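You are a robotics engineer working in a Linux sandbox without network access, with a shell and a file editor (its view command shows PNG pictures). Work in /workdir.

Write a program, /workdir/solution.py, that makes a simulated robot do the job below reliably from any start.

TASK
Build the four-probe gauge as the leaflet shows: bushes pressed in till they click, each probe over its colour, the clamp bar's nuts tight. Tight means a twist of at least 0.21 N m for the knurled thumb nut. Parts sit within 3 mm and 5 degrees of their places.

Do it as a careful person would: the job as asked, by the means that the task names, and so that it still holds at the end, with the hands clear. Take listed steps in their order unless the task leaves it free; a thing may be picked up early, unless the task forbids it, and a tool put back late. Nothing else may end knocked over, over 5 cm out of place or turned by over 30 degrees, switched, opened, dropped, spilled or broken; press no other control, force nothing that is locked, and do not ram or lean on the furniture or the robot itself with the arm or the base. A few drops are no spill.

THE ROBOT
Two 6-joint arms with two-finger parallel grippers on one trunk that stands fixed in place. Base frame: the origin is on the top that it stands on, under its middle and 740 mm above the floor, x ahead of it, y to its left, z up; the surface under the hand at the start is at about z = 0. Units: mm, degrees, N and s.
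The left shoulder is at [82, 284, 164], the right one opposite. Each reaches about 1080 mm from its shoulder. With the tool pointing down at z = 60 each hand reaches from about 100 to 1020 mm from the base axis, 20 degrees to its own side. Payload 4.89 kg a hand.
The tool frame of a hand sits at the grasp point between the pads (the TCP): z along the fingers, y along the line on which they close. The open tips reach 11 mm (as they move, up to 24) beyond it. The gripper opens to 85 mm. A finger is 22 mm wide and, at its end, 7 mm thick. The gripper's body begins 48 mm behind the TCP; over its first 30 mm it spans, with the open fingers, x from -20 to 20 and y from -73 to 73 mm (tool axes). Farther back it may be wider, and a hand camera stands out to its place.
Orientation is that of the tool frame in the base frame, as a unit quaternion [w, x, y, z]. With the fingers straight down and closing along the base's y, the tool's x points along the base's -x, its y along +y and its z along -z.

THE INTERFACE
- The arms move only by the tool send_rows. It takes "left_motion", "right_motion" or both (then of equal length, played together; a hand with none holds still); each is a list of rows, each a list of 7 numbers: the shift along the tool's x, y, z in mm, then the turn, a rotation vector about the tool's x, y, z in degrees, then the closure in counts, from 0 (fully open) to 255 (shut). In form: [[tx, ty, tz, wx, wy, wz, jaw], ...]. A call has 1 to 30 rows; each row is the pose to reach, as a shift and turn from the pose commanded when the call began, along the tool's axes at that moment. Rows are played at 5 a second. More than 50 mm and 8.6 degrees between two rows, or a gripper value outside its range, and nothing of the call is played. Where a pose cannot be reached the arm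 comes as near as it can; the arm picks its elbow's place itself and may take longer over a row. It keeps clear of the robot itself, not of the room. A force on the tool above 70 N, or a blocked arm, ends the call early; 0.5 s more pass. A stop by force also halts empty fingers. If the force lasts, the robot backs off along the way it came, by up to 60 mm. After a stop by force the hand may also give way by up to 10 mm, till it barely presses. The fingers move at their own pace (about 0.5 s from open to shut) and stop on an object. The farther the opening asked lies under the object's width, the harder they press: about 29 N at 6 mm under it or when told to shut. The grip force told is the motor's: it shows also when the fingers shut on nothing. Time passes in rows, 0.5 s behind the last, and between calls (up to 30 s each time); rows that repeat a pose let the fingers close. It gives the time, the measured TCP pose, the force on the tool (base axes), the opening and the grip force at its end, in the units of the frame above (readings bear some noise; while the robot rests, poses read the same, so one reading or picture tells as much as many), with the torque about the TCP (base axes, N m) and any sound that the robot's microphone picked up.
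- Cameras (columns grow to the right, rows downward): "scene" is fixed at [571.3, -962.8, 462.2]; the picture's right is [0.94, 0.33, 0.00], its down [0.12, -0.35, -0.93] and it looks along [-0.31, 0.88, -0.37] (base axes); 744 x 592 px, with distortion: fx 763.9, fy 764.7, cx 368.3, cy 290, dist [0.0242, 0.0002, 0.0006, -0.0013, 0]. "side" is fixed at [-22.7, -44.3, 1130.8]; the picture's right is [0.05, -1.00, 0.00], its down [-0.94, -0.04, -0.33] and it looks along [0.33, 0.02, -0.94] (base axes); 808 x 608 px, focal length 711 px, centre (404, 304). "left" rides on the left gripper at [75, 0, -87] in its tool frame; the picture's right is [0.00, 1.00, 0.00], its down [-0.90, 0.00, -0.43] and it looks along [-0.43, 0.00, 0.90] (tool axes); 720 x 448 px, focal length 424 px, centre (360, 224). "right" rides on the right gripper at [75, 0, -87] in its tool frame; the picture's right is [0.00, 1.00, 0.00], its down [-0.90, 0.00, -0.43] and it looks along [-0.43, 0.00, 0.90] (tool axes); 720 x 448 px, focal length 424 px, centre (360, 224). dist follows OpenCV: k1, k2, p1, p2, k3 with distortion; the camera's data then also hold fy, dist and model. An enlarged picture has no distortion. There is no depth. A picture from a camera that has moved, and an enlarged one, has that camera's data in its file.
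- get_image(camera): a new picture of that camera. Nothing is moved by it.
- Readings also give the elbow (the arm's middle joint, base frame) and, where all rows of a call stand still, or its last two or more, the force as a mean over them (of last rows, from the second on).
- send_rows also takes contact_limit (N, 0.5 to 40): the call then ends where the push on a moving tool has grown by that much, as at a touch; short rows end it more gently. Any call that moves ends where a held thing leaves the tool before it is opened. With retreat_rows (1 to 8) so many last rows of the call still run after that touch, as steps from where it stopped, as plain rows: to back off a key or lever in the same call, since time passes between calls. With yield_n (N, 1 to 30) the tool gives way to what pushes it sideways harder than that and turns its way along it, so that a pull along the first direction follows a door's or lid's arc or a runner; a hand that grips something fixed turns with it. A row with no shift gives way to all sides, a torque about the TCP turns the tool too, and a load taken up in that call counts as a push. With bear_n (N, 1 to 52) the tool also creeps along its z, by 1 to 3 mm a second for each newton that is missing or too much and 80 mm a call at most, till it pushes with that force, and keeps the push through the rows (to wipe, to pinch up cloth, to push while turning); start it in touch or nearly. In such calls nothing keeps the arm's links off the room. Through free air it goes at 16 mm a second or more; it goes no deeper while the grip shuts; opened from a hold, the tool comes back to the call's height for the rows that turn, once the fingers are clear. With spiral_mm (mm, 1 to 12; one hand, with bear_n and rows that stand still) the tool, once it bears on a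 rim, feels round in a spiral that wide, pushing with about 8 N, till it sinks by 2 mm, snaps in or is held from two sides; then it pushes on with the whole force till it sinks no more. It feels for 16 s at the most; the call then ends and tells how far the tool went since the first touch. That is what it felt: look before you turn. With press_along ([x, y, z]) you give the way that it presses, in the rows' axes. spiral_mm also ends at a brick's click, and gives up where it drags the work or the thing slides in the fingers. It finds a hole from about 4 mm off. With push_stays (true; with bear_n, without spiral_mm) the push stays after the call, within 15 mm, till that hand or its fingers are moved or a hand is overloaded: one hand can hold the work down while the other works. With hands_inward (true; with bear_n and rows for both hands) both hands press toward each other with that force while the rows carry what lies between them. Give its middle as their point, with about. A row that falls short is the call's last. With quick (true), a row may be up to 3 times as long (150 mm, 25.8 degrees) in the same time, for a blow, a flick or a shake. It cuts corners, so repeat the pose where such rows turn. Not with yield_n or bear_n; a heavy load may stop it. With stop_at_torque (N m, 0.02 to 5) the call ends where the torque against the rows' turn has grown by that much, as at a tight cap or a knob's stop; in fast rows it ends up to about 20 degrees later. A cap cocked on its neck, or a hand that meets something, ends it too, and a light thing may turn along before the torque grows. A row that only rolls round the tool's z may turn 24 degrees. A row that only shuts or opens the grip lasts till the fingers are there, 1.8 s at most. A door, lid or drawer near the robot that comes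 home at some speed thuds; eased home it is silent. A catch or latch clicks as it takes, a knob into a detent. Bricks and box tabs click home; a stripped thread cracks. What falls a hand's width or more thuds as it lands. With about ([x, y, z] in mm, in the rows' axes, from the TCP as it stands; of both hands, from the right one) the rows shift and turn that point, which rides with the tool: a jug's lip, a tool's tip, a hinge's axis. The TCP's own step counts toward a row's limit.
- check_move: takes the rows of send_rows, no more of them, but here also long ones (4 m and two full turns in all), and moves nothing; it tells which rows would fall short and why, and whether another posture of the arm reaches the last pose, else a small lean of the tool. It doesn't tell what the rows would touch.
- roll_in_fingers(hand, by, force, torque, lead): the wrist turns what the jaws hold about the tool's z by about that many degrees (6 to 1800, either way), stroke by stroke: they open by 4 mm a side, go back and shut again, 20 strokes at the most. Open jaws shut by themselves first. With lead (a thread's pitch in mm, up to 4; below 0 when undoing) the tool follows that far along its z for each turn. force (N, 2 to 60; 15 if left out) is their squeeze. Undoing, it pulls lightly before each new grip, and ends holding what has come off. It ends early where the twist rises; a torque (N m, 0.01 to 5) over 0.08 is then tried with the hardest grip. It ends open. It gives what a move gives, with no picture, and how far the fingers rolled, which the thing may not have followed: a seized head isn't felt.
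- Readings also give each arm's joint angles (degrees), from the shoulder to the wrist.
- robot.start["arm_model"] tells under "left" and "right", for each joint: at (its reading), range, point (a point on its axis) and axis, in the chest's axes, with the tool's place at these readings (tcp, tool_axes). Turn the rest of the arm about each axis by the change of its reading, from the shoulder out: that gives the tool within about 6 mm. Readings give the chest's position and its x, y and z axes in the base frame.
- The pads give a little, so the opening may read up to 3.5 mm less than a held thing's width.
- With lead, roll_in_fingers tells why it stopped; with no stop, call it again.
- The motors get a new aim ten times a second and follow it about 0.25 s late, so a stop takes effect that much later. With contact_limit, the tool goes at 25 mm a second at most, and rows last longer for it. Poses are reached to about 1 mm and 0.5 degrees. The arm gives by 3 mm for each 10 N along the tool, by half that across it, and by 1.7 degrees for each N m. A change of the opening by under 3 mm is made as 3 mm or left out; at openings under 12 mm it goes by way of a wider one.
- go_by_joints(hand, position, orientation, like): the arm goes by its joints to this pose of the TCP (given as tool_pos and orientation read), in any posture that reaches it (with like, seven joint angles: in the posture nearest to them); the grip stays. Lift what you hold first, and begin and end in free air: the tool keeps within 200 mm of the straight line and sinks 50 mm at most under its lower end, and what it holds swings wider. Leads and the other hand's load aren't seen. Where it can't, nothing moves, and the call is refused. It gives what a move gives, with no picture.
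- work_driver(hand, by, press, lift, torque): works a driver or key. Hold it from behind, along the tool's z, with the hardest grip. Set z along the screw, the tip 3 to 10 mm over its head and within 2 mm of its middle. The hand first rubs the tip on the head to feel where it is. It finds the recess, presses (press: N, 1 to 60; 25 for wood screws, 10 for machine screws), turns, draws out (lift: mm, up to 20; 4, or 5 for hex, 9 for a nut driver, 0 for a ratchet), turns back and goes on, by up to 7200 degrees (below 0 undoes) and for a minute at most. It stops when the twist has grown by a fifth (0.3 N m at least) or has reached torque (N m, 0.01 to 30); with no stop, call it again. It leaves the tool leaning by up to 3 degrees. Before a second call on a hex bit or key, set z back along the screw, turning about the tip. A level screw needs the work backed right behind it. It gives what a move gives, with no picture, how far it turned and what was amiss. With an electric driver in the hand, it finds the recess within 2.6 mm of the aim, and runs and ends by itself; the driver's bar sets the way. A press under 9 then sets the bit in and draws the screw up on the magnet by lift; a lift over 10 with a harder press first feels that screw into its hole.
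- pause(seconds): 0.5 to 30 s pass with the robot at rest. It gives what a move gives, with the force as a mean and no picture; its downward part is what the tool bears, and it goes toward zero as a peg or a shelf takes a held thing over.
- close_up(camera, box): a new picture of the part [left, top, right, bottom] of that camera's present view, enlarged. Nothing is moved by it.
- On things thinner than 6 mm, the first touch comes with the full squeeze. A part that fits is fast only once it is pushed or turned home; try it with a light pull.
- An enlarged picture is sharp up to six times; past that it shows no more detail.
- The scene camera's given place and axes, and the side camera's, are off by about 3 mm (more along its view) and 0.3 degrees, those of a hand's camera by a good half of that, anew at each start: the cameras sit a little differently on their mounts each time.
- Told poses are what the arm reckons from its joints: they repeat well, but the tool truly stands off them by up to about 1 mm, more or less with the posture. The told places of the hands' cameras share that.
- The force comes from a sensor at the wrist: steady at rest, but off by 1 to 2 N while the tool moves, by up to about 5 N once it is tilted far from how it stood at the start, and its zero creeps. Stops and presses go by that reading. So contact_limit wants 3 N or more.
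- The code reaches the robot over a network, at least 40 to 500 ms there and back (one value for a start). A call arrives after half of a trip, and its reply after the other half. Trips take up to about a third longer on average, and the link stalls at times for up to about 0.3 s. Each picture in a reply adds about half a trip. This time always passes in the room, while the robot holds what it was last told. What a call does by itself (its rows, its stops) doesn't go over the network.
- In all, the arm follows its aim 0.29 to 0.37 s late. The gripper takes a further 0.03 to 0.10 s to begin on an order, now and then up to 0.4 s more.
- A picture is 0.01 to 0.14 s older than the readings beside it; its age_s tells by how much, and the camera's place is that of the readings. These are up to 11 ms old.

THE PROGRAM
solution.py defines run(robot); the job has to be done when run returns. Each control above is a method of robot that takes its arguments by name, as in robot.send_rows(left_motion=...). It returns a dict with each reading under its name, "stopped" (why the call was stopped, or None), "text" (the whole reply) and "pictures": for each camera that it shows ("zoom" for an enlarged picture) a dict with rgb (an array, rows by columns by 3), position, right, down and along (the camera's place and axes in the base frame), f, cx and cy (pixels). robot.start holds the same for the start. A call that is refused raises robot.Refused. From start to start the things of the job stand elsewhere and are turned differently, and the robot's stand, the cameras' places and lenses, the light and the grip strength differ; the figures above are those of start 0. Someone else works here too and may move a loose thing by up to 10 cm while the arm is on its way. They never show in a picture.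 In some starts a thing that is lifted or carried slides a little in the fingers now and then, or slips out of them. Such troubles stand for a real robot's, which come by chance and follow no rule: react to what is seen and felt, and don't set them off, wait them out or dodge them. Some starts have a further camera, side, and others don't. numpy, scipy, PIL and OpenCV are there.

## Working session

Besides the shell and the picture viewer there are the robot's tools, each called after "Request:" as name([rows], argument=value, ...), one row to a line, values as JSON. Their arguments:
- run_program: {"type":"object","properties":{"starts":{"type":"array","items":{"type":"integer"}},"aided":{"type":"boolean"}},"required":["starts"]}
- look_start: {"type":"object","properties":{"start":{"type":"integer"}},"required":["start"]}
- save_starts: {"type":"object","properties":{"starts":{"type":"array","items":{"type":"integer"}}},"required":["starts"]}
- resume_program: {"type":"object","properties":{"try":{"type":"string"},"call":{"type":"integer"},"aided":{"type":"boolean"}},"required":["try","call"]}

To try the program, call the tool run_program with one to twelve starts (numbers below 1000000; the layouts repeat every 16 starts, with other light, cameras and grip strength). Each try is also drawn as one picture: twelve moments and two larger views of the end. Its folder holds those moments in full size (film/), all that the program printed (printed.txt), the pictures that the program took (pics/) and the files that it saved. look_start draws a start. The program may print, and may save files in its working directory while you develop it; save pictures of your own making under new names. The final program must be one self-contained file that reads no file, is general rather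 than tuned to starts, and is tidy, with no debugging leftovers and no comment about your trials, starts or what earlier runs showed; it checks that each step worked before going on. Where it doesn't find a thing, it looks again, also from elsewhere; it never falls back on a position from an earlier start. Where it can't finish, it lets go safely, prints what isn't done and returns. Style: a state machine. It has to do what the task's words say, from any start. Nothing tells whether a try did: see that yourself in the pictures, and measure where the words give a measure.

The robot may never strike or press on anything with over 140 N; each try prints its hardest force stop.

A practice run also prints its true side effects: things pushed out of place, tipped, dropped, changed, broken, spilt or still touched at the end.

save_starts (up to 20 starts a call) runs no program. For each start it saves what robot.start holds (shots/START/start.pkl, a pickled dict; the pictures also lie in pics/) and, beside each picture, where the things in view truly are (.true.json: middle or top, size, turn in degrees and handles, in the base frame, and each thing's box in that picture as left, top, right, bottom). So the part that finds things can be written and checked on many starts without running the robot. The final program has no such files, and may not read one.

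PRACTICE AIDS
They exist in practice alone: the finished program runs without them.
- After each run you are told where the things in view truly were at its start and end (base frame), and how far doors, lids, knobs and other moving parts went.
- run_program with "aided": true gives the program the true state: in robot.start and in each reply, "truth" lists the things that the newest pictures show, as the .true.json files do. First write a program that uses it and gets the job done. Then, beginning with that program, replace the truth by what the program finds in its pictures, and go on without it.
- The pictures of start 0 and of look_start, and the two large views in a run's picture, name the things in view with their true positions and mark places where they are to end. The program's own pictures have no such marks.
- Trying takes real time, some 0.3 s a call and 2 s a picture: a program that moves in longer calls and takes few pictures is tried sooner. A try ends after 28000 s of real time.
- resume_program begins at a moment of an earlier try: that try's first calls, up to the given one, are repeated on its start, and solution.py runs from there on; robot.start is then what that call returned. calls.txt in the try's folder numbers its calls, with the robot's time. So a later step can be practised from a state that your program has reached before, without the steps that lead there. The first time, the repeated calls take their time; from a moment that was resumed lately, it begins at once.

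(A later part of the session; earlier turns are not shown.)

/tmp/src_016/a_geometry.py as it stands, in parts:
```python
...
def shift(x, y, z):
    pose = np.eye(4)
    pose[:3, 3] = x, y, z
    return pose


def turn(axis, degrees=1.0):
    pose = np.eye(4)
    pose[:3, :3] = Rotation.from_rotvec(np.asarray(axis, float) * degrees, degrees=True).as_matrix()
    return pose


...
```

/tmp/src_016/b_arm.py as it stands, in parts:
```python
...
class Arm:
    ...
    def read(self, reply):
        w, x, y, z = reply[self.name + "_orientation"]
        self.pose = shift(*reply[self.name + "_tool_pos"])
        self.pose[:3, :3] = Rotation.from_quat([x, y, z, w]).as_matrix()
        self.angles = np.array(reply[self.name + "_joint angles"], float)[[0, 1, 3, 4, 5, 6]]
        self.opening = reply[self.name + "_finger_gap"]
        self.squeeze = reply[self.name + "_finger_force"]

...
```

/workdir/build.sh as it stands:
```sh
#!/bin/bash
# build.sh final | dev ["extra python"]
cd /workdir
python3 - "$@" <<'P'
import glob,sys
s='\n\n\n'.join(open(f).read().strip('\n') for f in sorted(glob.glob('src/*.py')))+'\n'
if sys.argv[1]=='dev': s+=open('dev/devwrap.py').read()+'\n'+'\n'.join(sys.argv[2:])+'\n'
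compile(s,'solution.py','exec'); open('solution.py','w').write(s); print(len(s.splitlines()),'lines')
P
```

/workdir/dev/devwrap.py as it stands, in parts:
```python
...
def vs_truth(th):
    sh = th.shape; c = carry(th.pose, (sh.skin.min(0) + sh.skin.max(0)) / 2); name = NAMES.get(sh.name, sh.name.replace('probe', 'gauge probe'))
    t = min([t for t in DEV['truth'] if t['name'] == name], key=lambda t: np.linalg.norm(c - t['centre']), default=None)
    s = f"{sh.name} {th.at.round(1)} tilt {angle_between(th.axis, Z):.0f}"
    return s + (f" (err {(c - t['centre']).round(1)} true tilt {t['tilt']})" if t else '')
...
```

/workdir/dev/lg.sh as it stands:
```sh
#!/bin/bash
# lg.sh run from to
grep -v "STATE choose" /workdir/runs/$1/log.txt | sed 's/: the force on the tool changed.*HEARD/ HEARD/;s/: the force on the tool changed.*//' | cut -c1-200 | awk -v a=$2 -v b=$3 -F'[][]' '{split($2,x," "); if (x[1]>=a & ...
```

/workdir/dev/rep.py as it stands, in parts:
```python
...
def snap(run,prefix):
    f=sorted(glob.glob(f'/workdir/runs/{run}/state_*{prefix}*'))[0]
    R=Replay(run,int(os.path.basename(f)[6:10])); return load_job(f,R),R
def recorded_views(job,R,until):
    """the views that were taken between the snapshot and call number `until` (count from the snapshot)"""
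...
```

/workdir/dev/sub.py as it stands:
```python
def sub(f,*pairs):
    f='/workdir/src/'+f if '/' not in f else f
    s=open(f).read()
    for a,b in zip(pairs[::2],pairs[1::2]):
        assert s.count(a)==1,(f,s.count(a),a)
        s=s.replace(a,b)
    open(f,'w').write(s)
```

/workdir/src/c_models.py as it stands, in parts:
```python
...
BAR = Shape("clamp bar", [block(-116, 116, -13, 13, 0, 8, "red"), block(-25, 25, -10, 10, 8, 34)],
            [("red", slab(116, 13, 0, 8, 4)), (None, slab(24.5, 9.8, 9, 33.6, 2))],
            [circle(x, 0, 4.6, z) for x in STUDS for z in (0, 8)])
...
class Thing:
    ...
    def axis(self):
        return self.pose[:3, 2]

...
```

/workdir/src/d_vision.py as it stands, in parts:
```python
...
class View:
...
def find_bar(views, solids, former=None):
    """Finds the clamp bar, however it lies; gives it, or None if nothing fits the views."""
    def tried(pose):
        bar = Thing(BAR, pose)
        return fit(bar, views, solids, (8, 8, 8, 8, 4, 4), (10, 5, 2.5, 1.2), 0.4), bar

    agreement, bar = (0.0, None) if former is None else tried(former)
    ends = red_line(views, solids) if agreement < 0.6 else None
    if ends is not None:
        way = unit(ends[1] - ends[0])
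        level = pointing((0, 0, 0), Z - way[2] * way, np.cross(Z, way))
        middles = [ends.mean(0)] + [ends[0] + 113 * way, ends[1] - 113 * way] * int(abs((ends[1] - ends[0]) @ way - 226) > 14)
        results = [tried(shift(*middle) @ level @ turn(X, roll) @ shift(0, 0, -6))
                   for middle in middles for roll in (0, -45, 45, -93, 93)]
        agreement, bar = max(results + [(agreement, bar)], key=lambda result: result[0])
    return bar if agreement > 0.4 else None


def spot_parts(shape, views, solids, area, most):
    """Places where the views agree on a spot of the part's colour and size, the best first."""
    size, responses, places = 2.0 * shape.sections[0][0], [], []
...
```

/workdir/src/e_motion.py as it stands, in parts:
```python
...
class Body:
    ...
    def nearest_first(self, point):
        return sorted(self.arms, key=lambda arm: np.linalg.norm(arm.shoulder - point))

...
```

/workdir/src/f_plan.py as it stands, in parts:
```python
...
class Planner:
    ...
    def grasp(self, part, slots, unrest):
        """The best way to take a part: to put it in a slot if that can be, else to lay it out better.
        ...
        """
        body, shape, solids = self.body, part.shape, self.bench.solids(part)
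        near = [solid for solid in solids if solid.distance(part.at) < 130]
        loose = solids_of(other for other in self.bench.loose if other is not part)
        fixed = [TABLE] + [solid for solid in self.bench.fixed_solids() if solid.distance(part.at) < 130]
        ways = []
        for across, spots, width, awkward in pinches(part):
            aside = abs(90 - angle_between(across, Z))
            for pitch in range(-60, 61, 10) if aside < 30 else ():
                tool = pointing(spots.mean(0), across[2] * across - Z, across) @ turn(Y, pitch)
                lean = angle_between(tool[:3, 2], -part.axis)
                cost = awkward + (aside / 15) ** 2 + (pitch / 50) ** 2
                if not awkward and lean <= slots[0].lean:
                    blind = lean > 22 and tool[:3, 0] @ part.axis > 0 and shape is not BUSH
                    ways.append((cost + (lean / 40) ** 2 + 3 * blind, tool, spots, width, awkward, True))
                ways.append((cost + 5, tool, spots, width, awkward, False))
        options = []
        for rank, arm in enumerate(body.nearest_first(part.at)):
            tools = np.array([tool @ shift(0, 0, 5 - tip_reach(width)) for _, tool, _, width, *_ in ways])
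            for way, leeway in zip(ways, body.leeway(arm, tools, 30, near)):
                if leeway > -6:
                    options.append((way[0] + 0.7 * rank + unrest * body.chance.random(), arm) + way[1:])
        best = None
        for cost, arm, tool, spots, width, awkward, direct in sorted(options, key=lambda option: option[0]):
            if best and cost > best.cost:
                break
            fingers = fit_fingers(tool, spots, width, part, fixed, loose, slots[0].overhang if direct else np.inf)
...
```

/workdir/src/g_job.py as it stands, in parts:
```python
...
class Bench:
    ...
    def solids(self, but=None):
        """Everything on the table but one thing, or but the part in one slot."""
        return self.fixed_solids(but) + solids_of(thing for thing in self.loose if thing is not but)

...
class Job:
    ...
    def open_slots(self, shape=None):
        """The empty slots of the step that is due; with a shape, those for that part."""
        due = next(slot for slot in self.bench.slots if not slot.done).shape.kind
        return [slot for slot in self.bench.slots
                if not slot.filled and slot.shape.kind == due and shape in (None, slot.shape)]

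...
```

View /workdir/v/a.png

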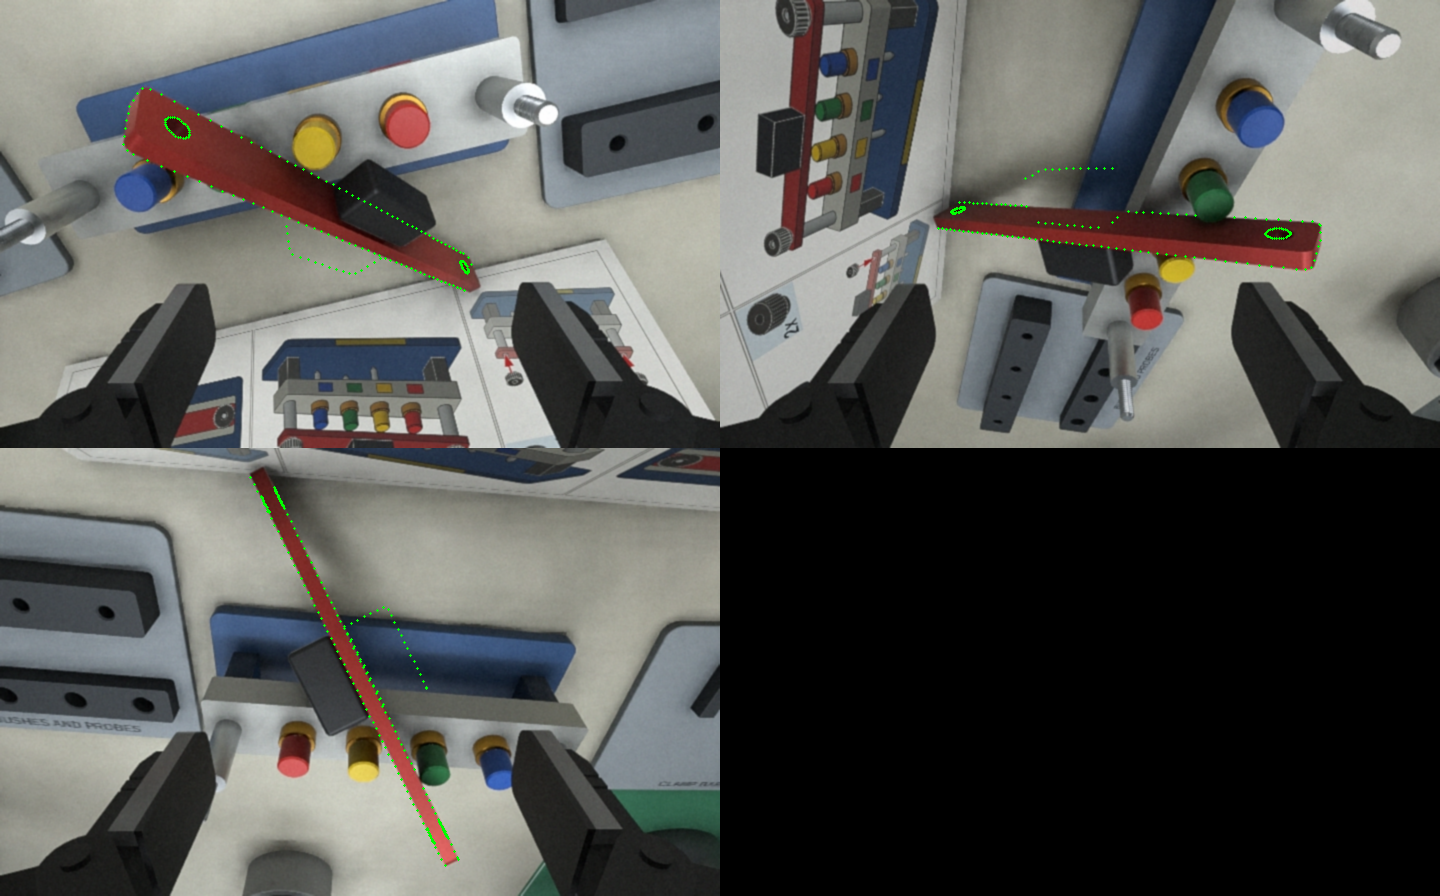

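```bash
cd /workdir; export OMP_NUM_THREADS=1 OPENBLAS_NUM_THREADS=1; python3 - <<'E'
exec(open('/workdir/dev/sub.py').read())
sub('f_plan.py','if aside < 30 else ():','if aside < (50 if shape is BAR else 30) else ():',
"for rank, arm in enumerate(body.nearest_first(part.at)):\n            tools","for rank, arm in enumerate(body.nearest_first(part.at) if ways else ()):\n            tools")
sub('d_vision.py','''        agreement, bar = max(results + [(agreement, bar)], key=lambda result: result[0])
    return bar if agreement > 0.4 else None
''','''        agreement, bar = max(results + [(agreement, bar)], key=lambda result: result[0])
    if agreement > 0.4 and bar.axis[2] < 0.8:
        flipped = tried(bar.pose @ shift(0, 0, 8) @ turn(X, 180))
        agreement, bar = max(flipped, (agreement, bar), key=lambda result: result[0])
    return bar if agreement > 0.4 else None
''')
E
cat > /tmp/h.py <<'E'
exec(open('/workdir/dev/rep.py').read())
run='019_start11'
for pre in ('0432_examine','0465_examine'):
    job,R=snap(run,pre); views=recorded_views(job,R,7); print('before',vs_truth(job.part))
    b=find_bar(views,job.bench.solids(job.part),job.part.pose); print(vs_truth(b)); job.part.pose=b.pose
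    for u in (0,1,2): g=job.planner.grasp(job.part,job.open_slots(BAR),u)
E
python3 /tmp/h.py
```

```text
before clamp bar [358.9 -38.8  69.8] tilt 102 (err [ 11.1 -22.2  -5.9] true tilt 76)
clamp bar [363.7 -45.8  67.7] tilt 76 (err [-0.2 -0.3 -0.2] true tilt 76)
[   0    13s]       grasp 13.0s right cost 13.3 direct False w 50.0 open 58.0 tilt 36 lean 53 camside False at [-18.88   0.    27.12] tcp [355.02 -18.5   84.1 ]
[   0    26s]       grasp 12.6s right cost 13.9 direct False w 50.0 open 58.0 tilt 36 lean 53 camside False at [-18.88   0.    27.12] tcp [355.02 -18.5   84.1 ]
[   0    39s]       grasp 12.6s left cost 14.7 direct False w 50.0 open 58.0 tilt 36 lean 53 camside False at [-18.88   0.    27.12] tcp [355.02 -18.5   84.1 ]
before clamp bar [357.7 -38.9  71.9] tilt 102 (err [  9.9 -22.3  -3.7] true tilt 76)
clamp bar [363.8 -45.7  67.9] tilt 76 (err [-0.1 -0.3  0.1] true tilt 76)
[   0    55s]       grasp 16.3s right cost 13.3 direct False w 50.0 open 58.0 tilt 36 lean 53 camside False at [-18.86   0.    27.15] tcp [355.17 -18.41  84.34]
[   0    72s]       grasp 16.5s right cost 13.9 direct False w 50.0 open 58.0 tilt 36 lean 53 camside False at [-18.86   0.    27.15] tcp [355.17 -18.41  84.34]
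[   0    81s]       grasp 9.5s right cost 13.4 direct False w 50.0 open 58.0 tilt 36 lean 53 camside False at [-18.86   0.    27.15] tcp [355.17 -18.41  84.34]
```

```bash
cd /workdir; ./build.sh dev; rm -rf /tmp/src_020; cp -r src /tmp/src_020
```

```text
2133 lines
```

Request:
run_program(starts=[12,13,14,15,0,2,3,4], aided=true)

```text
start 12: the program ran to its end; ended at 1313 s after 483 calls; force stops 0; side effects: none; picture: runs/020_start12/film.png
truly, at the start (base frame, mm): gauge frame middle [258.0, -31.0, 67.0], turned -90.0 degrees; red gauge probe middle [368.0, 326.0, 7.0], turned -160.0 degrees; yellow gauge probe middle [313.0, 301.0, 48.0], turned -90.0 degrees; green gauge probe middle [303.0, 121.0, 12.0], turned 49.0 degrees; blue gauge probe middle [313.0, 253.0, 45.0], turned -90.0 degrees; red clamp bar middle [316.0, -315.0, 37.0], turned -92.0 degrees; brass guide bush middle [341.0, 132.0, 21.0], turned -92.0 degrees; brass guide bush middle [271.0, 182.0, 21.0], turned 105.0 degrees; brass guide bush middle [181.0, 277.0, 21.0], turned -64.0 degrees; brass guide bush middle [252.0, 219.0, 21.0], turned -179.0 degrees; knurled thumb nut middle [213.0, -235.0, 16.0], turned 29.0 degrees; knurled thumb nut middle [272.0, -332.0, 16.0], turned -72.0 degrees; leaflet middle [527.0, -66.0, 133.0], turned -90.0 degrees; bush board middle [268.0, 229.0, 17.0], turned -90.0 degrees; clamp bar board middle [271.0, -314.0, 10.0], turned -92.0 degrees
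truly, at the end (base frame, mm): gauge frame middle [257.0, -31.0, 67.0], turned -90.0 degrees; red gauge probe middle [257.0, 29.0, 68.0], turned -166.0 degrees; yellow gauge probe middle [257.0, -11.0, 59.0], turned -56.0 degrees; green gauge probe middle [257.0, -51.0, 65.0], turned 8.0 degrees; blue gauge probe middle [257.0, -91.0, 62.0], turned -115.0 degrees; red clamp bar middle [257.0, -31.0, 129.0], turned -90.0 degrees; brass guide bush middle [257.0, -91.0, 69.0], turned -158.0 degrees; brass guide bush middle [257.0, -11.0, 69.0], turned 27.0 degrees; brass guide bush middle [257.0, 29.0, 69.0], turned -134.0 degrees; brass guide bush middle [257.0, -51.0, 69.0], turned -180.0 degrees; knurled thumb nut middle [257.0, 71.0, 127.0], turned -69.0 degrees; knurled thumb nut middle [257.0, -133.0, 127.0], turned -89.0 degrees; white wiping cloth middle [204.0, -723.0, 18.0], its own corners [[245.0, -807.0, 1.0], [168.0, -770.0, 1.0], [157.0, -723.0, 1.0], [240.0, -593.0, 1.0]], 30% lying open; clamp bar board middle [271.0, -314.0, 10.0], turned -92.0 degrees; orange wiping cloth middle [-35.0, -696.0, 15.0], its own corners [[-79.0, -817.0, 10.0], [-41.0, -739.0, 1.0], [30.0, -593.0, 1.0], [60.0, -715.0, 1.0]], 32% lying open
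pick: the nut is not where it was
the gauge is built
calls 483, setbacks 1, real 2135s

start 13: the program ran to its end; ended at 1445 s after 511 calls; force stops 0; side effects: none; picture: runs/020_start13/film.png
truly, at the start (base frame, mm): gauge frame middle [305.0, -53.0, 67.0], turned -9.0 degrees; red gauge probe middle [237.0, 160.0, 15.0], turned -161.0 degrees; yellow gauge probe middle [353.0, 248.0, 48.0], turned -89.0 degrees; green gauge probe middle [229.0, 109.0, 15.0], turned -4.0 degrees; blue gauge probe middle [354.0, 200.0, 45.0], turned -89.0 degrees; red clamp bar middle [370.0, -352.0, 37.0], turned -85.0 degrees; brass guide bush middle [311.0, 92.0, 21.0], turned -160.0 degrees; brass guide bush middle [275.0, 41.0, 11.0], turned -173.0 degrees; brass guide bush middle [415.0, 120.0, 9.0], turned -47.0 degrees; brass guide bush middle [394.0, 242.0, 21.0], turned 176.0 degrees; knurled thumb nut middle [231.0, -252.0, 16.0], turned 109.0 degrees; knurled thumb nut middle [316.0, -429.0, 16.0], turned -142.0 degrees; leaflet middle [582.0, -3.0, 133.0], turned -89.0 degrees; bush board middle [310.0, 175.0, 17.0], turned -89.0 degrees; clamp bar board middle [325.0, -355.0, 10.0], turned -85.0 degrees
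truly, at the end (base frame, mm): gauge frame middle [305.0, -54.0, 67.0], turned -9.0 degrees; red gauge probe middle [245.0, -44.0, 68.0], turned -5.0 degrees; yellow gauge probe middle [285.0, -51.0, 59.0], turned 152.0 degrees; green gauge probe middle [325.0, -57.0, 65.0], turned -7.0 degrees; blue gauge probe middle [364.0, -64.0, 62.0], turned -130.0 degrees; red clamp bar middle [305.0, -55.0, 129.0], turned -9.0 degrees; brass guide bush middle [285.0, -51.0, 69.0], turned 146.0 degrees; brass guide bush middle [245.0, -45.0, 69.0], turned -154.0 degrees; brass guide bush middle [324.0, -57.0, 69.0], turned -84.0 degrees; brass guide bush middle [364.0, -64.0, 69.0], turned 135.0 degrees; knurled thumb nut middle [204.0, -38.0, 127.0], turned 82.0 degrees; knurled thumb nut middle [405.0, -70.0, 127.0], turned -166.0 degrees; white wiping cloth middle [254.0, -773.0, 18.0], its own corners [[295.0, -857.0, 1.0], [218.0, -820.0, 1.0], [207.0, -773.0, 1.0], [290.0, -643.0, 1.0]], 30% lying open; clamp bar board middle [325.0, -355.0, 10.0], turned -85.0 degrees; orange wiping cloth middle [15.0, -746.0, 15.0], its own corners [[-29.0, -867.0, 10.0], [9.0, -789.0, 1.0], [80.0, -643.0, 1.0], [110.0, -765.0, 1.0]], 32% lying open
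the gauge is built
calls 511, setbacks 0, real 2364s

start 14: the program ran to its end; ended at 1452 s after 540 calls; force stops 0; side effects: none; picture: runs/020_start14/film.png
truly, at the start (base frame, mm): gauge frame middle [277.0, -75.0, 67.0], turned 14.0 degrees; red gauge probe middle [213.0, 244.0, 7.0], turned 3.0 degrees; yellow gauge probe middle [363.0, 251.0, 48.0], turned -90.0 degrees; green gauge probe middle [412.0, 67.0, 7.0], turned -25.0 degrees; blue gauge probe middle [363.0, 203.0, 45.0], turned -90.0 degrees; red clamp bar middle [358.0, -370.0, 37.0], turned -96.0 degrees; brass guide bush middle [250.0, 334.0, 13.0], turned 15.0 degrees; brass guide bush middle [317.0, 210.0, 21.0], turned -18.0 degrees; brass guide bush middle [392.0, 293.0, 13.0], turned 167.0 degrees; brass guide bush middle [415.0, 135.0, 13.0], turned -105.0 degrees; knurled thumb nut middle [254.0, -253.0, 16.0], turned 153.0 degrees; knurled thumb nut middle [403.0, -446.0, 11.0], turned 118.0 degrees; leaflet middle [562.0, -142.0, 133.0], turned -96.0 degrees
truly, at the end (base frame, mm): gauge frame middle [277.0, -76.0, 67.0], turned 14.0 degrees; red gauge probe middle [219.0, -91.0, 68.0], turned 51.0 degrees; yellow gauge probe middle [257.0, -81.0, 59.0], turned -151.0 degrees; green gauge probe middle [296.0, -71.0, 65.0], turned -54.0 degrees; blue gauge probe middle [335.0, -61.0, 62.0], turned -174.0 degrees; red clamp bar middle [277.0, -76.0, 129.0], turned 14.0 degrees; brass guide bush middle [296.0, -71.0, 69.0], turned -59.0 degrees; brass guide bush middle [257.0, -81.0, 69.0], turned -95.0 degrees; brass guide bush middle [335.0, -61.0, 69.0], turned 147.0 degrees; brass guide bush middle [219.0, -91.0, 69.0], turned -129.0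 degrees; knurled thumb nut middle [178.0, -101.0, 127.0], turned 76.0 degrees; knurled thumb nut middle [376.0, -51.0, 127.0], turned -164.0 degrees; white wiping cloth middle [254.0, -773.0, 18.0], its own corners [[295.0, -857.0, 1.0], [218.0, -820.0, 1.0], [207.0, -773.0, 1.0], [290.0, -643.0, 1.0]], 30% lying open; clamp bar board middle [313.0, -365.0, 10.0], turned -96.0 degrees
pick: the bush is not where it was
the gauge is built
calls 540, setbacks 1, real 2626s

start 15: the program ran to its end; ended at 1403 s after 512 calls; force stops 0; side effects: none; picture: runs/020_start15/film.png
truly, at the start (base frame, mm): gauge frame middle [283.0, -142.0, 67.0], turned 1.0 degrees; red gauge probe middle [401.0, 269.0, 14.0], turned -148.0 degrees; yellow gauge probe middle [363.0, 251.0, 48.0], turned -90.0 degrees; green gauge probe middle [231.0, 228.0, 13.0], turned -144.0 degrees; blue gauge probe middle [363.0, 203.0, 45.0], turned -90.0 degrees; red clamp bar middle [354.0, -362.0, 37.0], turned -99.0 degrees; brass guide bush middle [319.0, 150.0, 21.0], turned -79.0 degrees; brass guide bush middle [316.0, 257.0, 21.0], turned 160.0 degrees; brass guide bush middle [249.0, 110.0, 21.0], turned -32.0 degrees; brass guide bush middle [329.0, 101.0, 21.0], turned -81.0 degrees; knurled thumb nut middle [402.0, -335.0, 16.0], turned -5.0 degrees; knurled thumb nut middle [397.0, -419.0, 13.0], turned -149.0 degrees; leaflet middle [559.0, -145.0, 133.0], turned -86.0 degrees; bush board middle [318.0, 179.0, 17.0], turned -90.0 degrees; clamp bar board middle [309.0, -356.0, 10.0], turned -99.0 degrees
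truly, at the end (base frame, mm): gauge frame middle [283.0, -142.0, 67.0], turned 1.0 degrees; red gauge probe middle [223.0, -144.0, 68.0], turned 2.0 degrees; yellow gauge probe middle [263.0, -143.0, 59.0], turned -78.0 degrees; green gauge probe middle [303.0, -142.0, 65.0], turned 3.0 degrees; blue gauge probe middle [342.0, -141.0, 62.0], turned -63.0 degrees; red clamp bar middle [283.0, -143.0, 129.0], turned 1.0 degrees; brass guide bush middle [223.0, -144.0, 69.0], turned -101.0 degrees; brass guide bush middle [263.0, -143.0, 69.0], turned 139.0 degrees; brass guide bush middle [303.0, -142.0, 69.0], turned -51.0 degrees; brass guide bush middle [343.0, -141.0, 69.0], turned -109.0 degrees; knurled thumb nut middle [385.0, -140.0, 127.0], turned 5.0 degrees; knurled thumb nut middle [181.0, -145.0, 127.0], turned -113.0 degrees; white wiping cloth middle [254.0, -773.0, 18.0], its own corners [[295.0, -857.0, 1.0], [218.0, -820.0, 1.0], [207.0, -773.0, 1.0], [290.0, -643.0, 1.0]], 30% lying open; clamp bar board middle [309.0, -356.0, 10.0], turned -99.0 degrees
insert: the frame is not where it was
the gauge is built
calls 512, setbacks 1, real 2408s

start 0: the program ran to its end; ended at 1154 s after 451 calls; force stops 0; side effects: pg bush3 on the floor; picture: runs/020_start0/film.png
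truly, at the start (base frame, mm): gauge frame middle [336.0, -85.0, 67.0], turned 102.0 degrees; red gauge probe middle [392.0, 128.0, 15.0], turned 175.0 degrees; yellow gauge probe middle [363.0, 251.0, 48.0], turned -90.0 degrees; green gauge probe middle [246.0, 149.0, 15.0], turned -170.0 degrees; blue gauge probe middle [363.0, 203.0, 45.0], turned -90.0 degrees; red clamp bar middle [355.0, -374.0, 37.0], turned -92.0 degrees; brass guide bush middle [328.0, 366.0, 10.0], turned 13.0 degrees; brass guide bush middle [305.0, 114.0, 21.0], turned -112.0 degrees; brass guide bush middle [397.0, 171.0, 21.0], turned 178.0 degrees; brass guide bush middle [356.0, 62.0, 13.0], turned 140.0 degrees; knurled thumb nut middle [274.0, -445.0, 16.0], turned 52.0 degrees; knurled thumb nut middle [245.0, -269.0, 16.0], turned 57.0 degrees; leaflet middle [545.0, -126.0, 133.0], turned -83.0 degrees
truly, at the end (base frame, mm): gauge frame middle [336.0, -85.0, 67.0], turned 102.0 degrees; red gauge probe middle [392.0, 128.0, 15.0], turned 175.0 degrees; yellow gauge probe middle [363.0, 251.0, 48.0], turned -90.0 degrees; green gauge probe middle [246.0, 149.0, 15.0], turned -170.0 degrees; blue gauge probe middle [363.0, 203.0, 45.0], turned -90.0 degrees; red clamp bar middle [355.0, -374.0, 37.0], turned -92.0 degrees; brass guide bush middle [348.0, -144.0, 69.0], turned 26.0 degrees; brass guide bush middle [324.0, -26.0, 69.0], turned -143.0 degrees; brass guide bush middle [332.0, -65.0, 69.0], turned 158.0 degrees; brass guide bush middle [525.0, 527.0, -729.0], turned 32.0 degrees; knurled thumb nut middle [274.0, -445.0, 16.0], turned 52.0 degrees; knurled thumb nut middle [245.0, -269.0, 16.0], turned 57.0 degrees; white wiping cloth middle [254.0, -773.0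, 18.0], its own corners [[295.0, -857.0, 1.0], [218.0, -820.0, 1.0], [207.0, -773.0, 1.0], [290.0, -643.0, 1.0]], 30% lying open; clamp bar board middle [310.0, -373.0, 10.0], turned -92.0 degrees; orange wiping cloth middle [15.0, -746.0, 15.0], its own corners [[-29.0, -867.0, 10.0], [9.0, -789.0, 1.0], [80.0, -643.0, 1.0], [110.0, -765.0, 1.0]], 32% lying open
pick: the left arm's move ended early: stopped in row 5 (left hand): the held thing left the tool; the commanded pose is now the measured one
lay_out: the left arm's move ended early: stopped in row 8 (left hand): the held thing left the tool; the commanded pose is now the measured one
insert: the left arm's move ended early: stopped in row 5 (left hand): the held thing left the tool; the commanded pose is now the measured one
choose: no bush is in the pictures
choose: no bush is in the pictures
choose: no bush is in the pictures
choose: no bush is in the pictures
choose: no bush is in the pictures
choose: no bush is in the pictures
choose: no bush is in the pictures
not done: bush at -20 mm, red probe at -60 mm, yellow probe at -20 mm, green probe at +20 mm, blue probe at +60 mm, clamp bar at +0 mm, nut at -102 mm, nut at +102 mm
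calls 451, setbacks 10, real 1847s

start 2: the program ran to its end; ended at 1317 s after 489 calls; force stops 0; side effects: none; picture: runs/020_start2/film.png
truly, at the start (base frame, mm): gauge frame middle [253.0, -75.0, 67.0], turned 98.0 degrees; red gauge probe middle [279.0, 321.0, 7.0], turned 81.0 degrees; yellow gauge probe middle [363.0, 251.0, 48.0], turned -90.0 degrees; green gauge probe middle [339.0, 333.0, 7.0], turned 123.0 degrees; blue gauge probe middle [363.0, 203.0, 45.0], turned -90.0 degrees; red clamp bar middle [366.0, -371.0, 37.0], turned -87.0 degrees; brass guide bush middle [402.0, 146.0, 21.0], turned -167.0 degrees; brass guide bush middle [402.0, 240.0, 21.0], turned -12.0 degrees; brass guide bush middle [419.0, 62.0, 11.0], turned -176.0 degrees; brass guide bush middle [323.0, 117.0, 21.0], turned -105.0 degrees; knurled thumb nut middle [400.0, -280.0, 16.0], turned 8.0 degrees; knurled thumb nut middle [263.0, -400.0, 16.0], turned -176.0 degrees; leaflet middle [555.0, -72.0, 133.0], turned -95.0 degrees; bush board middle [318.0, 179.0, 17.0], turned -90.0 degrees
truly, at the end (base frame, mm): gauge frame middle [252.0, -75.0, 67.0], turned 98.0 degrees; red gauge probe middle [261.0, -135.0, 68.0], turned -166.0 degrees; yellow gauge probe middle [255.0, -95.0, 59.0], turned -167.0 degrees; green gauge probe middle [250.0, -55.0, 65.0], turned 14.0 degrees; blue gauge probe middle [243.0, -16.0, 62.0], turned -32.0 degrees; red clamp bar middle [252.0, -75.0, 129.0], turned 98.0 degrees; brass guide bush middle [243.0, -16.0, 69.0], turned 132.0 degrees; brass guide bush middle [255.0, -95.0, 69.0], turned -43.0 degrees; brass guide bush middle [261.0, -135.0, 69.0], turned 133.0 degrees; brass guide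 bush middle [249.0, -55.0, 69.0], turned -168.0 degrees; knurled thumb nut middle [267.0, -176.0, 127.0], turned -35.0 degrees; knurled thumb nut middle [237.0, 26.0, 127.0], turned 164.0 degrees; white wiping cloth middle [254.0, -773.0, 18.0], its own corners [[295.0, -857.0, 1.0], [218.0, -820.0, 1.0], [207.0, -773.0, 1.0], [290.0, -643.0, 1.0]], 30% lying open; clamp bar board middle [321.0, -374.0, 10.0], turned -87.0 degrees; orange wiping cloth middle [15.0, -746.0, 15.0], its own corners [[-29.0, -867.0, 10.0], [9.0, -789.0, 1.0], [80.0, -643.0, 1.0], [110.0, -765.0, 1.0]], 32% lying open
the gauge is built
calls 489, setbacks 0, real 2177s

start 3: the program ran to its end; ended at 1407 s after 534 calls; force stops 0; side effects: none; picture: runs/020_start3/film.png
truly, at the start (base frame, mm): gauge frame middle [314.0, -46.0, 67.0], turned 161.0 degrees; red gauge probe middle [241.0, 301.0, 7.0], turned 96.0 degrees; yellow gauge probe middle [333.0, 260.0, 48.0], turned -88.0 degrees; green gauge probe middle [282.0, 125.0, 15.0], turned 175.0 degrees; blue gauge probe middle [335.0, 212.0, 45.0], turned -88.0 degrees; red clamp bar middle [365.0, -398.0, 37.0], turned -102.0 degrees; brass guide bush middle [240.0, 86.0, 21.0], turned -163.0 degrees; brass guide bush middle [294.0, 278.0, 21.0], turned 160.0 degrees; brass guide bush middle [332.0, 6.0, 10.0], turned 93.0 degrees; brass guide bush middle [411.0, 289.0, 13.0], turned -17.0 degrees; knurled thumb nut middle [264.0, -260.0, 16.0], turned 130.0 degrees; knurled thumb nut middle [270.0, -332.0, 16.0], turned 121.0 degrees; leaflet middle [571.0, -70.0, 133.0], turned -93.0 degrees
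truly, at the end (base frame, mm): gauge frame middle [314.0, -47.0, 67.0], turned 161.0 degrees; red gauge probe middle [371.0, -66.0, 68.0], turned -19.0 degrees; yellow gauge probe middle [332.0, -53.0, 59.0], turned 165.0 degrees; green gauge probe middle [295.0, -40.0, 65.0], turned 100.0 degrees; blue gauge probe middle [257.0, -27.0, 62.0], turned 160.0 degrees; red clamp bar middle [313.0, -47.0, 129.0], turned -19.0 degrees; brass guide bush middle [333.0, -53.0, 69.0], turned -163.0 degrees; brass guide bush middle [295.0, -40.0, 69.0], turned 86.0 degrees; brass guide bush middle [257.0, -27.0, 69.0], turned -45.0 degrees; brass guide bush middle [370.0, -66.0, 69.0], turned -73.0 degrees; knurled thumb nut middle [217.0, -13.0, 127.0], turned 56.0 degrees; knurled thumb nut middle [410.0, -80.0, 127.0], turned 114.0 degrees; white wiping cloth middle [254.0, -773.0, 18.0], its own corners [[295.0, -857.0, 1.0], [218.0, -820.0, 1.0], [207.0, -773.0, 1.0], [290.0, -643.0, 1.0]], 30% lying open; clamp bar board middle [321.0, -388.0, 10.0], turned -102.0 degrees; orange wiping cloth middle [15.0, -746.0, 15.0], its own corners [[-29.0, -867.0, 10.0], [9.0, -789.0, 1.0], [80.0, -643.0, 1.0], [110.0, -765.0, 1.0]], 32% lying open
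pick: the bush is not where it was
the gauge is built
calls 534, setbacks 1, real 2414s

start 4: the program ran to its end; ended at 2657 s after 1095 calls; force stops 0; side effects: none; picture: runs/020_start4/film.png
truly, at the start (base frame, mm): gauge frame middle [214.0, -84.0, 67.0], turned -26.0 degrees; red gauge probe middle [173.0, 200.0, 11.0], turned -27.0 degrees; yellow gauge probe middle [313.0, 251.0, 48.0], turned -90.0 degrees; green gauge probe middle [260.0, 265.0, 15.0], turned -147.0 degrees; blue gauge probe middle [313.0, 203.0, 45.0], turned -90.0 degrees; red clamp bar middle [304.0, -403.0, 37.0], turned -94.0 degrees; brass guide bush middle [201.0, 244.0, 21.0], turned 29.0 degrees; brass guide bush middle [267.0, 211.0, 21.0], turned -171.0 degrees; brass guide bush middle [172.0, 25.0, 13.0], turned 48.0 degrees; brass guide bush middle [260.0, 104.0, 21.0], turned -56.0 degrees; knurled thumb nut middle [170.0, -278.0, 12.0], turned 152.0 degrees; knurled thumb nut middle [347.0, -380.0, 16.0], turned -179.0 degrees; leaflet middle [503.0, -110.0, 133.0], turned -96.0 degrees; bush board middle [268.0, 179.0, 17.0], turned -90.0 degrees
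truly, at the end (base frame, mm): gauge frame middle [214.0, -85.0, 67.0], turned -27.0 degrees; red gauge probe middle [161.0, -58.0, 68.0], turned -29.0 degrees; yellow gauge probe middle [196.0, -76.0, 59.0], turned 175.0 degrees; green gauge probe middle [232.0, -94.0, 65.0], turned -48.0 degrees; blue gauge probe middle [268.0, -112.0, 62.0], turned 166.0 degrees; red clamp bar middle [214.0, -86.0, 129.0], turned -27.0 degrees; brass guide bush middle [268.0, -112.0, 69.0], turned -170.0 degrees; brass guide bush middle [196.0, -76.0, 69.0], turned 116.0 degrees; brass guide bush middle [232.0, -94.0, 69.0], turned -28.0 degrees; brass guide bush middle [160.0, -58.0, 69.0], turned 148.0 degrees; knurled thumb nut middle [476.0, 346.0, 8.0], turned -59.0 degrees; knurled thumb nut middle [305.0, -131.0, 127.0], turned 104.0 degrees; white wiping cloth middle [204.0, -773.0, 18.0], its own corners [[245.0, -857.0, 1.0], [168.0, -820.0, 1.0], [157.0, -773.0, 1.0], [240.0, -643.0, 1.0]], 30% lying open; clamp bar board middle [259.0, -400.0, 10.0], turned -94.0 degrees
calibrate: the left arm's move ended early: it fell short
calibrate: the left arm's move ended early: it fell short
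pick: the bush is not in the fingers
lay_out: the nut has been laid out again and again
lay_out: the nut has been laid out again and again
lay_out: the nut has been laid out again and again
lay_out: the nut has been laid out again and again
lay_out: the nut has been laid out again and again
lay_out: the nut has been laid out again and again
lay_out: the nut has been laid out again and again
lay_out: the nut has been laid out again and again
lay_out: the nut has been laid out again and again
lay_out: the nut has been laid out again and again
not done: nut at +102 mm
calls 1095, setbacks 13, real 3951s
```

```bash
cd /workdir; dev/lg.sh 020_start0 0 300 | grep -v "fit refit\|  part 0\." | head -120
```

```text
[   0     0s] STATE withdraw None
[   2     6s] STATE survey None
[  28    71s] STATE calibrate None
[  38   114s]       fit calibrate q 0.60 moved [-0.8 -0.2 -0. ] 0.0deg frame [336. -85.  -0.] tilt 0 (err [-0.  0. -0.] true tilt 0)
[  47   146s]       fit calibrate q 0.60 moved [-0.8  0.3  0. ] 0.1deg frame [335.2 -84.7   0. ] tilt 0 (err [-0.8  0.3  0. ] true tilt 0)
[  47   153s] mounts [array([ 74.91,  -0.77, -86.43]), array([ 75.9 ,   0.15, -88.38])] ['red probe at -60 mm', 'yellow probe at -20 mm', 'green probe at +20 mm', 'blue probe at +60 mm']
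[  47   153s] STATE list_parts None
[  47   190s] STATE examine bush at -60 mm
[  53   231s] STATE pick bush at -60 mm
[  53   232s]       grasp 0.8s left cost 2.8 direct True w 22.0 open 35.0 tilt 20 lean 55 camside True at [ 5.   -0.   18.89] tcp [328.05 346.67  27.73]
[  56   242s]       fit pick q 0.74 moved [-0.5 -0.1 -0.6] 0.1deg bush [326.9 357.7  11.1] tilt 75 (err [-1.5 -0.6 -0.9] true tilt 75)
[  58   249s]     send_rows left {'contact_limit': 6} [327.8, 346.6, 28.0] F [0.4, 0.9, 0.0] gap 35.3 0.1  
[  60   256s]     send_rows left {'contact_limit': 25} [327.8, 346.6, 68.0] F [1.4, 1.6, -1.0] gap 22.0 28.1  
[  61   260s] STATE insert bush at -60 mm
[  64   272s]       load [ 4.64 -0.27 19.52] axis [-0.81  0.   -0.59] lean 53.9 [0.83] bush [ 348.  -143.7  180.8] tilt 1 (err [-1.1 -0.8 -0.2] true tilt 1)
[  67   280s]       load [ 4.65 -0.29 19.5 ] axis [-0.81  0.   -0.59] lean 53.9 [0.78] bush [ 347.6 -143.   102.4] tilt 0 (err [-1.4 -0.  -0.6] true tilt 0)
[  69   292s]     send_rows left {'contact_limit': 7} [351.2, -130.9, 95.4] F [-5.6, -1.8, 0.6] gap 21.7 27.3  
[  72   299s] STATE confirm bush at -60 mm
[  74   304s]       fit depth_in q 0.84 moved [-0.5 -0.5  0.6] 0.4deg bush [ 347.2 -144.    77.1] tilt 0 (err [-0.8 -0.  -0.9] true tilt 0)
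[  74   304s] STATE press bush at -60 mm
[  77   319s]     send_rows left {'contact_limit': 34.0} [347.9, -143.7, 104.2] F [0.0, 0.2, 1.8] gap 0.0 23.2 STOP stopped in row 24 (left hand) HEARD snap
[  79   325s] STATE examine bush at -20 mm
[  85   348s] STATE pick bush at -20 mm
[  85   354s]       grasp 5.3s left cost 0.2 direct True w 22.0 open 35.0 tilt 0 lean 0 camside True at [ 2.    0.   16.89] tcp [306.27 114.08  45.46]
[  88   364s]       fit pick q 0.66 moved [ 0.3 -0.2 -0.3] 0.8deg bush [304.6 113.8  28.3] tilt 0 (err [-0.4 -0.2 -0.7] true tilt 0)
[  90   371s]     send_rows left {'contact_limit': 6} [306.7, 113.7, 45.8] F [0.0, 0.8, 0.8] gap 35.6 0.0  
[  92   379s]     send_rows left {'contact_limit': 25} [306.2, 114.0, 85.3] F [0.6, 0.7, -0.5] gap 21.7 28.0  
[  93   383s]     send_rows left {} [306.0, 114.2, 159.4] F [0.2, -0.1, 0.0] gap 13.9 0.0 STOP stopped in row 5 (left hand): the held thing left the tool; the commanded pose is now the measured one 
[  93   383s] TROUBLE the left arm's move ended early: stopped in row 5 (left hand): the held thing left the tool; the commanded pose is now the measured one
[  93   383s] STATE recover bush at -20 mm
[  94   385s]     send_rows left {'contact_limit': 25} [305.6, 114.5, 182.4] F [-0.2, 0.5, -0.2] gap 13.9 0.1  
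[  94   385s] STATE survey bush at -20 mm
[ 119   444s] STATE list_parts bush at -20 mm
[ 119   487s] STATE examine bush at -20 mm
[ 126   531s] STATE pick bush at -20 mm
[ 126   534s]       grasp 3.3s left cost 0.4 direct True w 22.0 open 35.0 tilt 10 lean 10 camside False at [ 2.   -0.   17.89] tcp [308.37 117.31  45.74]
[ 130   552s]       fit pick q 0.73 moved [ 0.3 -0.1 -0.3] 0.5deg bush [303.7 116.2  28.2] tilt 1 (err [-0.3  0.2 -0.8] true tilt 0)
[ 132   559s]     send_rows left {'contact_limit': 6} [308.9, 117.3, 45.4] F [-0.5, -0.2, -0.2] gap 34.7 0.1  
[ 134   569s]     send_rows left {'contact_limit': 25} [308.6, 117.5, 86.1] F [-0.4, 0.1, -0.5] gap 21.1 28.7  
[ 135   574s] STATE insert bush at -20 mm
[ 138   584s]       load [ 2.17 -0.3  18.11] axis [ 0.17  0.   -0.98] lean 10.0 [0.76] bush [323.2 -26.4 178.2] tilt 0 (err [ 0.2 -0.4 -0.8] true tilt 0)
[ 141   591s]       load [ 2.19 -0.3  18.02] axis [ 0.17  0.   -0.98] lean 10.0 [0.78] bush [323.3 -26.9 178.3] tilt 0 (err [-0.7 -0.9 -0.7] true tilt 0)
[ 144   598s]       load [ 2.17 -0.3  18.03] axis [ 0.17  0.   -0.98] lean 10.0 [0.73] bush [322.6 -26.6 177.8] tilt 0 (err [-0.4 -0.6 -0.2] true tilt 0)
[ 147   607s]       load [ 2.22 -0.31 18.03] axis [ 0.17  0.   -0.99] lean 9.9 [0.73] bush [323.1 -26.3 102.8] tilt 0 (err [-0.9 -0.3 -0.2] true tilt 0)
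[ 149   619s]     send_rows left {'contact_limit': 7} [327.1, -29.2, 97.7] F [0.3, 0.0, -0.3] gap 21.1 28.5  
[ 152   627s] STATE confirm bush at +60 mm
[ 154   630s]       fit depth_in q 0.83 moved [0.1 0.1 0.8] 0.3deg bush [323.  -26.2  77.2] tilt 0 (err [ 0.1 -0.1 -0.8] true tilt 0)
[ 154   630s] STATE press bush at +60 mm
[ 157   644s]     send_rows left {'contact_limit': 34.0} [323.4, -26.5, 104.5] F [0.9, 0.3, 2.1] gap 0.0 18.7 STOP stopped in row 23 (left hand) HEARD snap
[ 159   650s] STATE examine bush at -20 mm
[ 166   683s] STATE pick bush at -20 mm
[ 166   686s]       grasp 2.8s left cost 3.9 direct True w 22.0 open 35.0 tilt 20 lean 21 camside False at [ 8.    0.   21.89] tcp [410.41 176.74  46.68]
[ 169   704s]       fit pick q 0.86 moved [ 0.9  0.3 -0.5] 1.2deg bush [397.7 170.8  28.3] tilt 2 (err [ 0.9 -0.2 -0.7] true tilt 0)
[ 171   711s]     send_rows left {'contact_limit': 6} [411.1, 177.0, 46.1] F [-1.4, -0.5, -0.8] gap 34.7 0.0  
[ 173   722s]     send_rows left {'contact_limit': 25} [411.0, 177.0, 86.4] F [-1.2, -0.3, -1.2] gap 22.0 27.9  
[ 174   726s] STATE insert bush at -20 mm
[ 177   736s]       load [ 7.94 -0.34 22.55] axis [ 0.41 -0.   -0.91] lean 24.1 [0.79] bush [330.7 -65.8 178.4] tilt 2 (err [ 0.9 -0.6 -0.5] true tilt 2)
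[ 180   743s]       load [ 7.8  -0.33 22.64] axis [ 0.44 -0.   -0.9 ] lean 25.8 [0.8] bush [331.3 -65.2 178.4] tilt 1 (err [ 1.5 -0.2 -0.6] true tilt 4)
[ 183   752s]       load [ 8.38 -0.35 22.23] axis [ 0.35 -0.   -0.94] lean 20.7 [0.81, 0.81, 0.83, 0.83, 0.84, 0.82, 0.72, 0.83, 0.83, 0.82, 0.75, 0.76, 0.7] bush [330.7 -65.2 179.4] tilt 5 (err [ 0. 
[ 186   761s]       load [ 7.96 -0.36 22.72] axis [ 0.38 -0.   -0.92] lean 22.6 [0.83, 0.83, 0.85, 0.84, 0.62, 0.83, 0.75, 0.83, 0.81, 0.85, 0.85, 0.79, 0.52] bush [331.2 -65.  101.7] tilt 2 (err [ 0.
[ 188   772s]     send_rows left {'contact_limit': 7} [347.5, -64.7, 100.3] F [-1.0, -0.8, -1.6] gap 22.0 28.7  
[ 191   779s] STATE confirm bush at +20 mm
[ 193   783s]       fit depth_in q 0.88 moved [-0. -0.  1.] 0.9deg bush [331.5 -65.3  77.6] tilt 1 (err [-0.4 -0.3 -0.4] true tilt 0)
[ 193   783s] STATE press bush at +20 mm
[ 196   798s]     send_rows left {'contact_limit': 34.0} [331.5, -65.7, 104.4] F [0.8, -0.6, 2.2] gap 0.0 19.3 STOP stopped in row 23 (left hand) HEARD snap
[ 198   803s] STATE examine bush at -20 mm
[ 204   825s] STATE pick bush at -20 mm
[ 204   829s]       grasp 4.0s left cost 6.1 direct False w 22.0 open 35.0 tilt 15 lean 109 camside True at [ 0.    0.   18.89] tcp [357.8   55.97  29.94]
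[ 208   850s]       fit pick q 0.84 moved [-0.1 -0.  -0. ] 0.1deg bush [353.   54.1  11.7] tilt 99 (err [-0.1 -0.5  0.9] true tilt 98)
[ 210   857s]     send_rows left {'contact_limit': 6} [357.3, 56.1, 29.6] F [-0.7, 0.1, -0.7] gap 34.7 0.1  
[ 212   865s]     send_rows left {'contact_limit': 25} [357.1, 55.8, 69.5] F [-0.2, -0.3, -0.9] gap 21.7 28.7  
[ 213   870s] STATE lay_out bush at -20 mm
[ 214   876s]     send_rows left {} [480.6, 244.1, 186.1] F [-1.3, -1.1, 0.1] gap 13.6 0.1 STOP stopped in row 8 (left hand): the held thing left the tool; the commanded pose is now the measured one H
[ 214   876s] TROUBLE the left arm's move ended early: stopped in row 8 (left hand): the held thing left the tool; the commanded pose is now the measured one
[ 214   876s] STATE recover bush at -20 mm
[ 214   876s] STATE survey bush at -20 mm
[ 239   929s] STATE list_parts bush at -20 mm
[ 239   949s] STATE examine bush at -20 mm
[ 246   985s] STATE pick bush at -20 mm
[ 246  1100s]       grasp 114.4s left cost 8.4 direct False w 22.0 open 35.0 tilt 20 lean 160 camside False at [ 8.   -0.   21.89] tcp [478.7  273.21  28.03]
[ 249  1139s]       fit pick q 0.79 moved [-0.  -0.   0.1] 0.1deg bush [478.7 273.2   4.8] tilt 180 (err [-1.3 -0.8 -0.2] true tilt 180)
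[ 251  1146s]     send_rows left {'contact_limit': 6} [478.7, 273.9, 27.8] F [-0.4, 0.2, 3.5] gap 35.6 0.1  
[ 253  1153s]     send_rows left {'contact_limit': 25} [478.3, 273.7, 67.7] F [-0.3, 0.3, 2.5] gap 22.0 28.0  
[ 254  1157s] STATE lay_out bush at -20 mm
[ 257  1175s]     send_rows left {'contact_limit': 5} [460.8, 376.8, 25.4] F [-1.1, 1.7, -2.4] gap 22.0 28.4  
[ 260  1184s] STATE examine bush at -20 mm
[ 266  1199s] STATE pick bush at -20 mm
[ 266  1199s]       grasp 0.2s left cost 2.3 direct True w 22.0 open 35.0 tilt 60 lean 15 camside True at [-5.    0.   17.89] tcp [454.3  398.57  25.12]
[ 269  1209s]       fit pick q 0.84 moved [ 0.2  0.4 -0.4] 0.2deg bush [459.8 387.1  11.4] tilt 75 (err [-0.1 -0.   0.4] true tilt 76)
[ 271  1216s]     send_rows left {'contact_limit': 6} [454.6, 399.2, 25.1] F [-4.5, -0.7, 5.0] gap 34.7 0.0  
[ 273  1224s]     send_rows left {'contact_limit': 25} [454.8, 399.1, 64.7] F [-4.9, -0.2, 3.2] gap 21.1 28.4  
[ 274  1229s] STATE insert bush at -20 mm
[ 275  1232s]     send_rows left {} [457.7, 344.7, 184.2] F [-4.8, -0.9, 2.2] gap 13.9 0.0 STOP stopped in row 5 (left hand): the held thing left the tool; the commanded pose is now the measured one H
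[ 275  1232s] TROUBLE the left arm's move ended early: stopped in row 5 (left hand): the held thing left the tool; the commanded pose is now the measured one
[ 275  1232s] STATE recover bush at -20 mm
[ 275  1232s] STATE survey bush at -20 mm
[ 276  1237s]     send_rows left {} [365.5, 330.6, 250.2] F [-0.2, -0.3, 0.7] gap 85.2 0.1  HEARD thud
[ 300  1287s] STATE list_parts bush at -20 mm
[ 300  1297s] TROUBLE no bush is in the pictures
[ 300  1297s] STATE recover bush at -20 mm
[ 300  1297s] STATE survey bush at -20 mm
```

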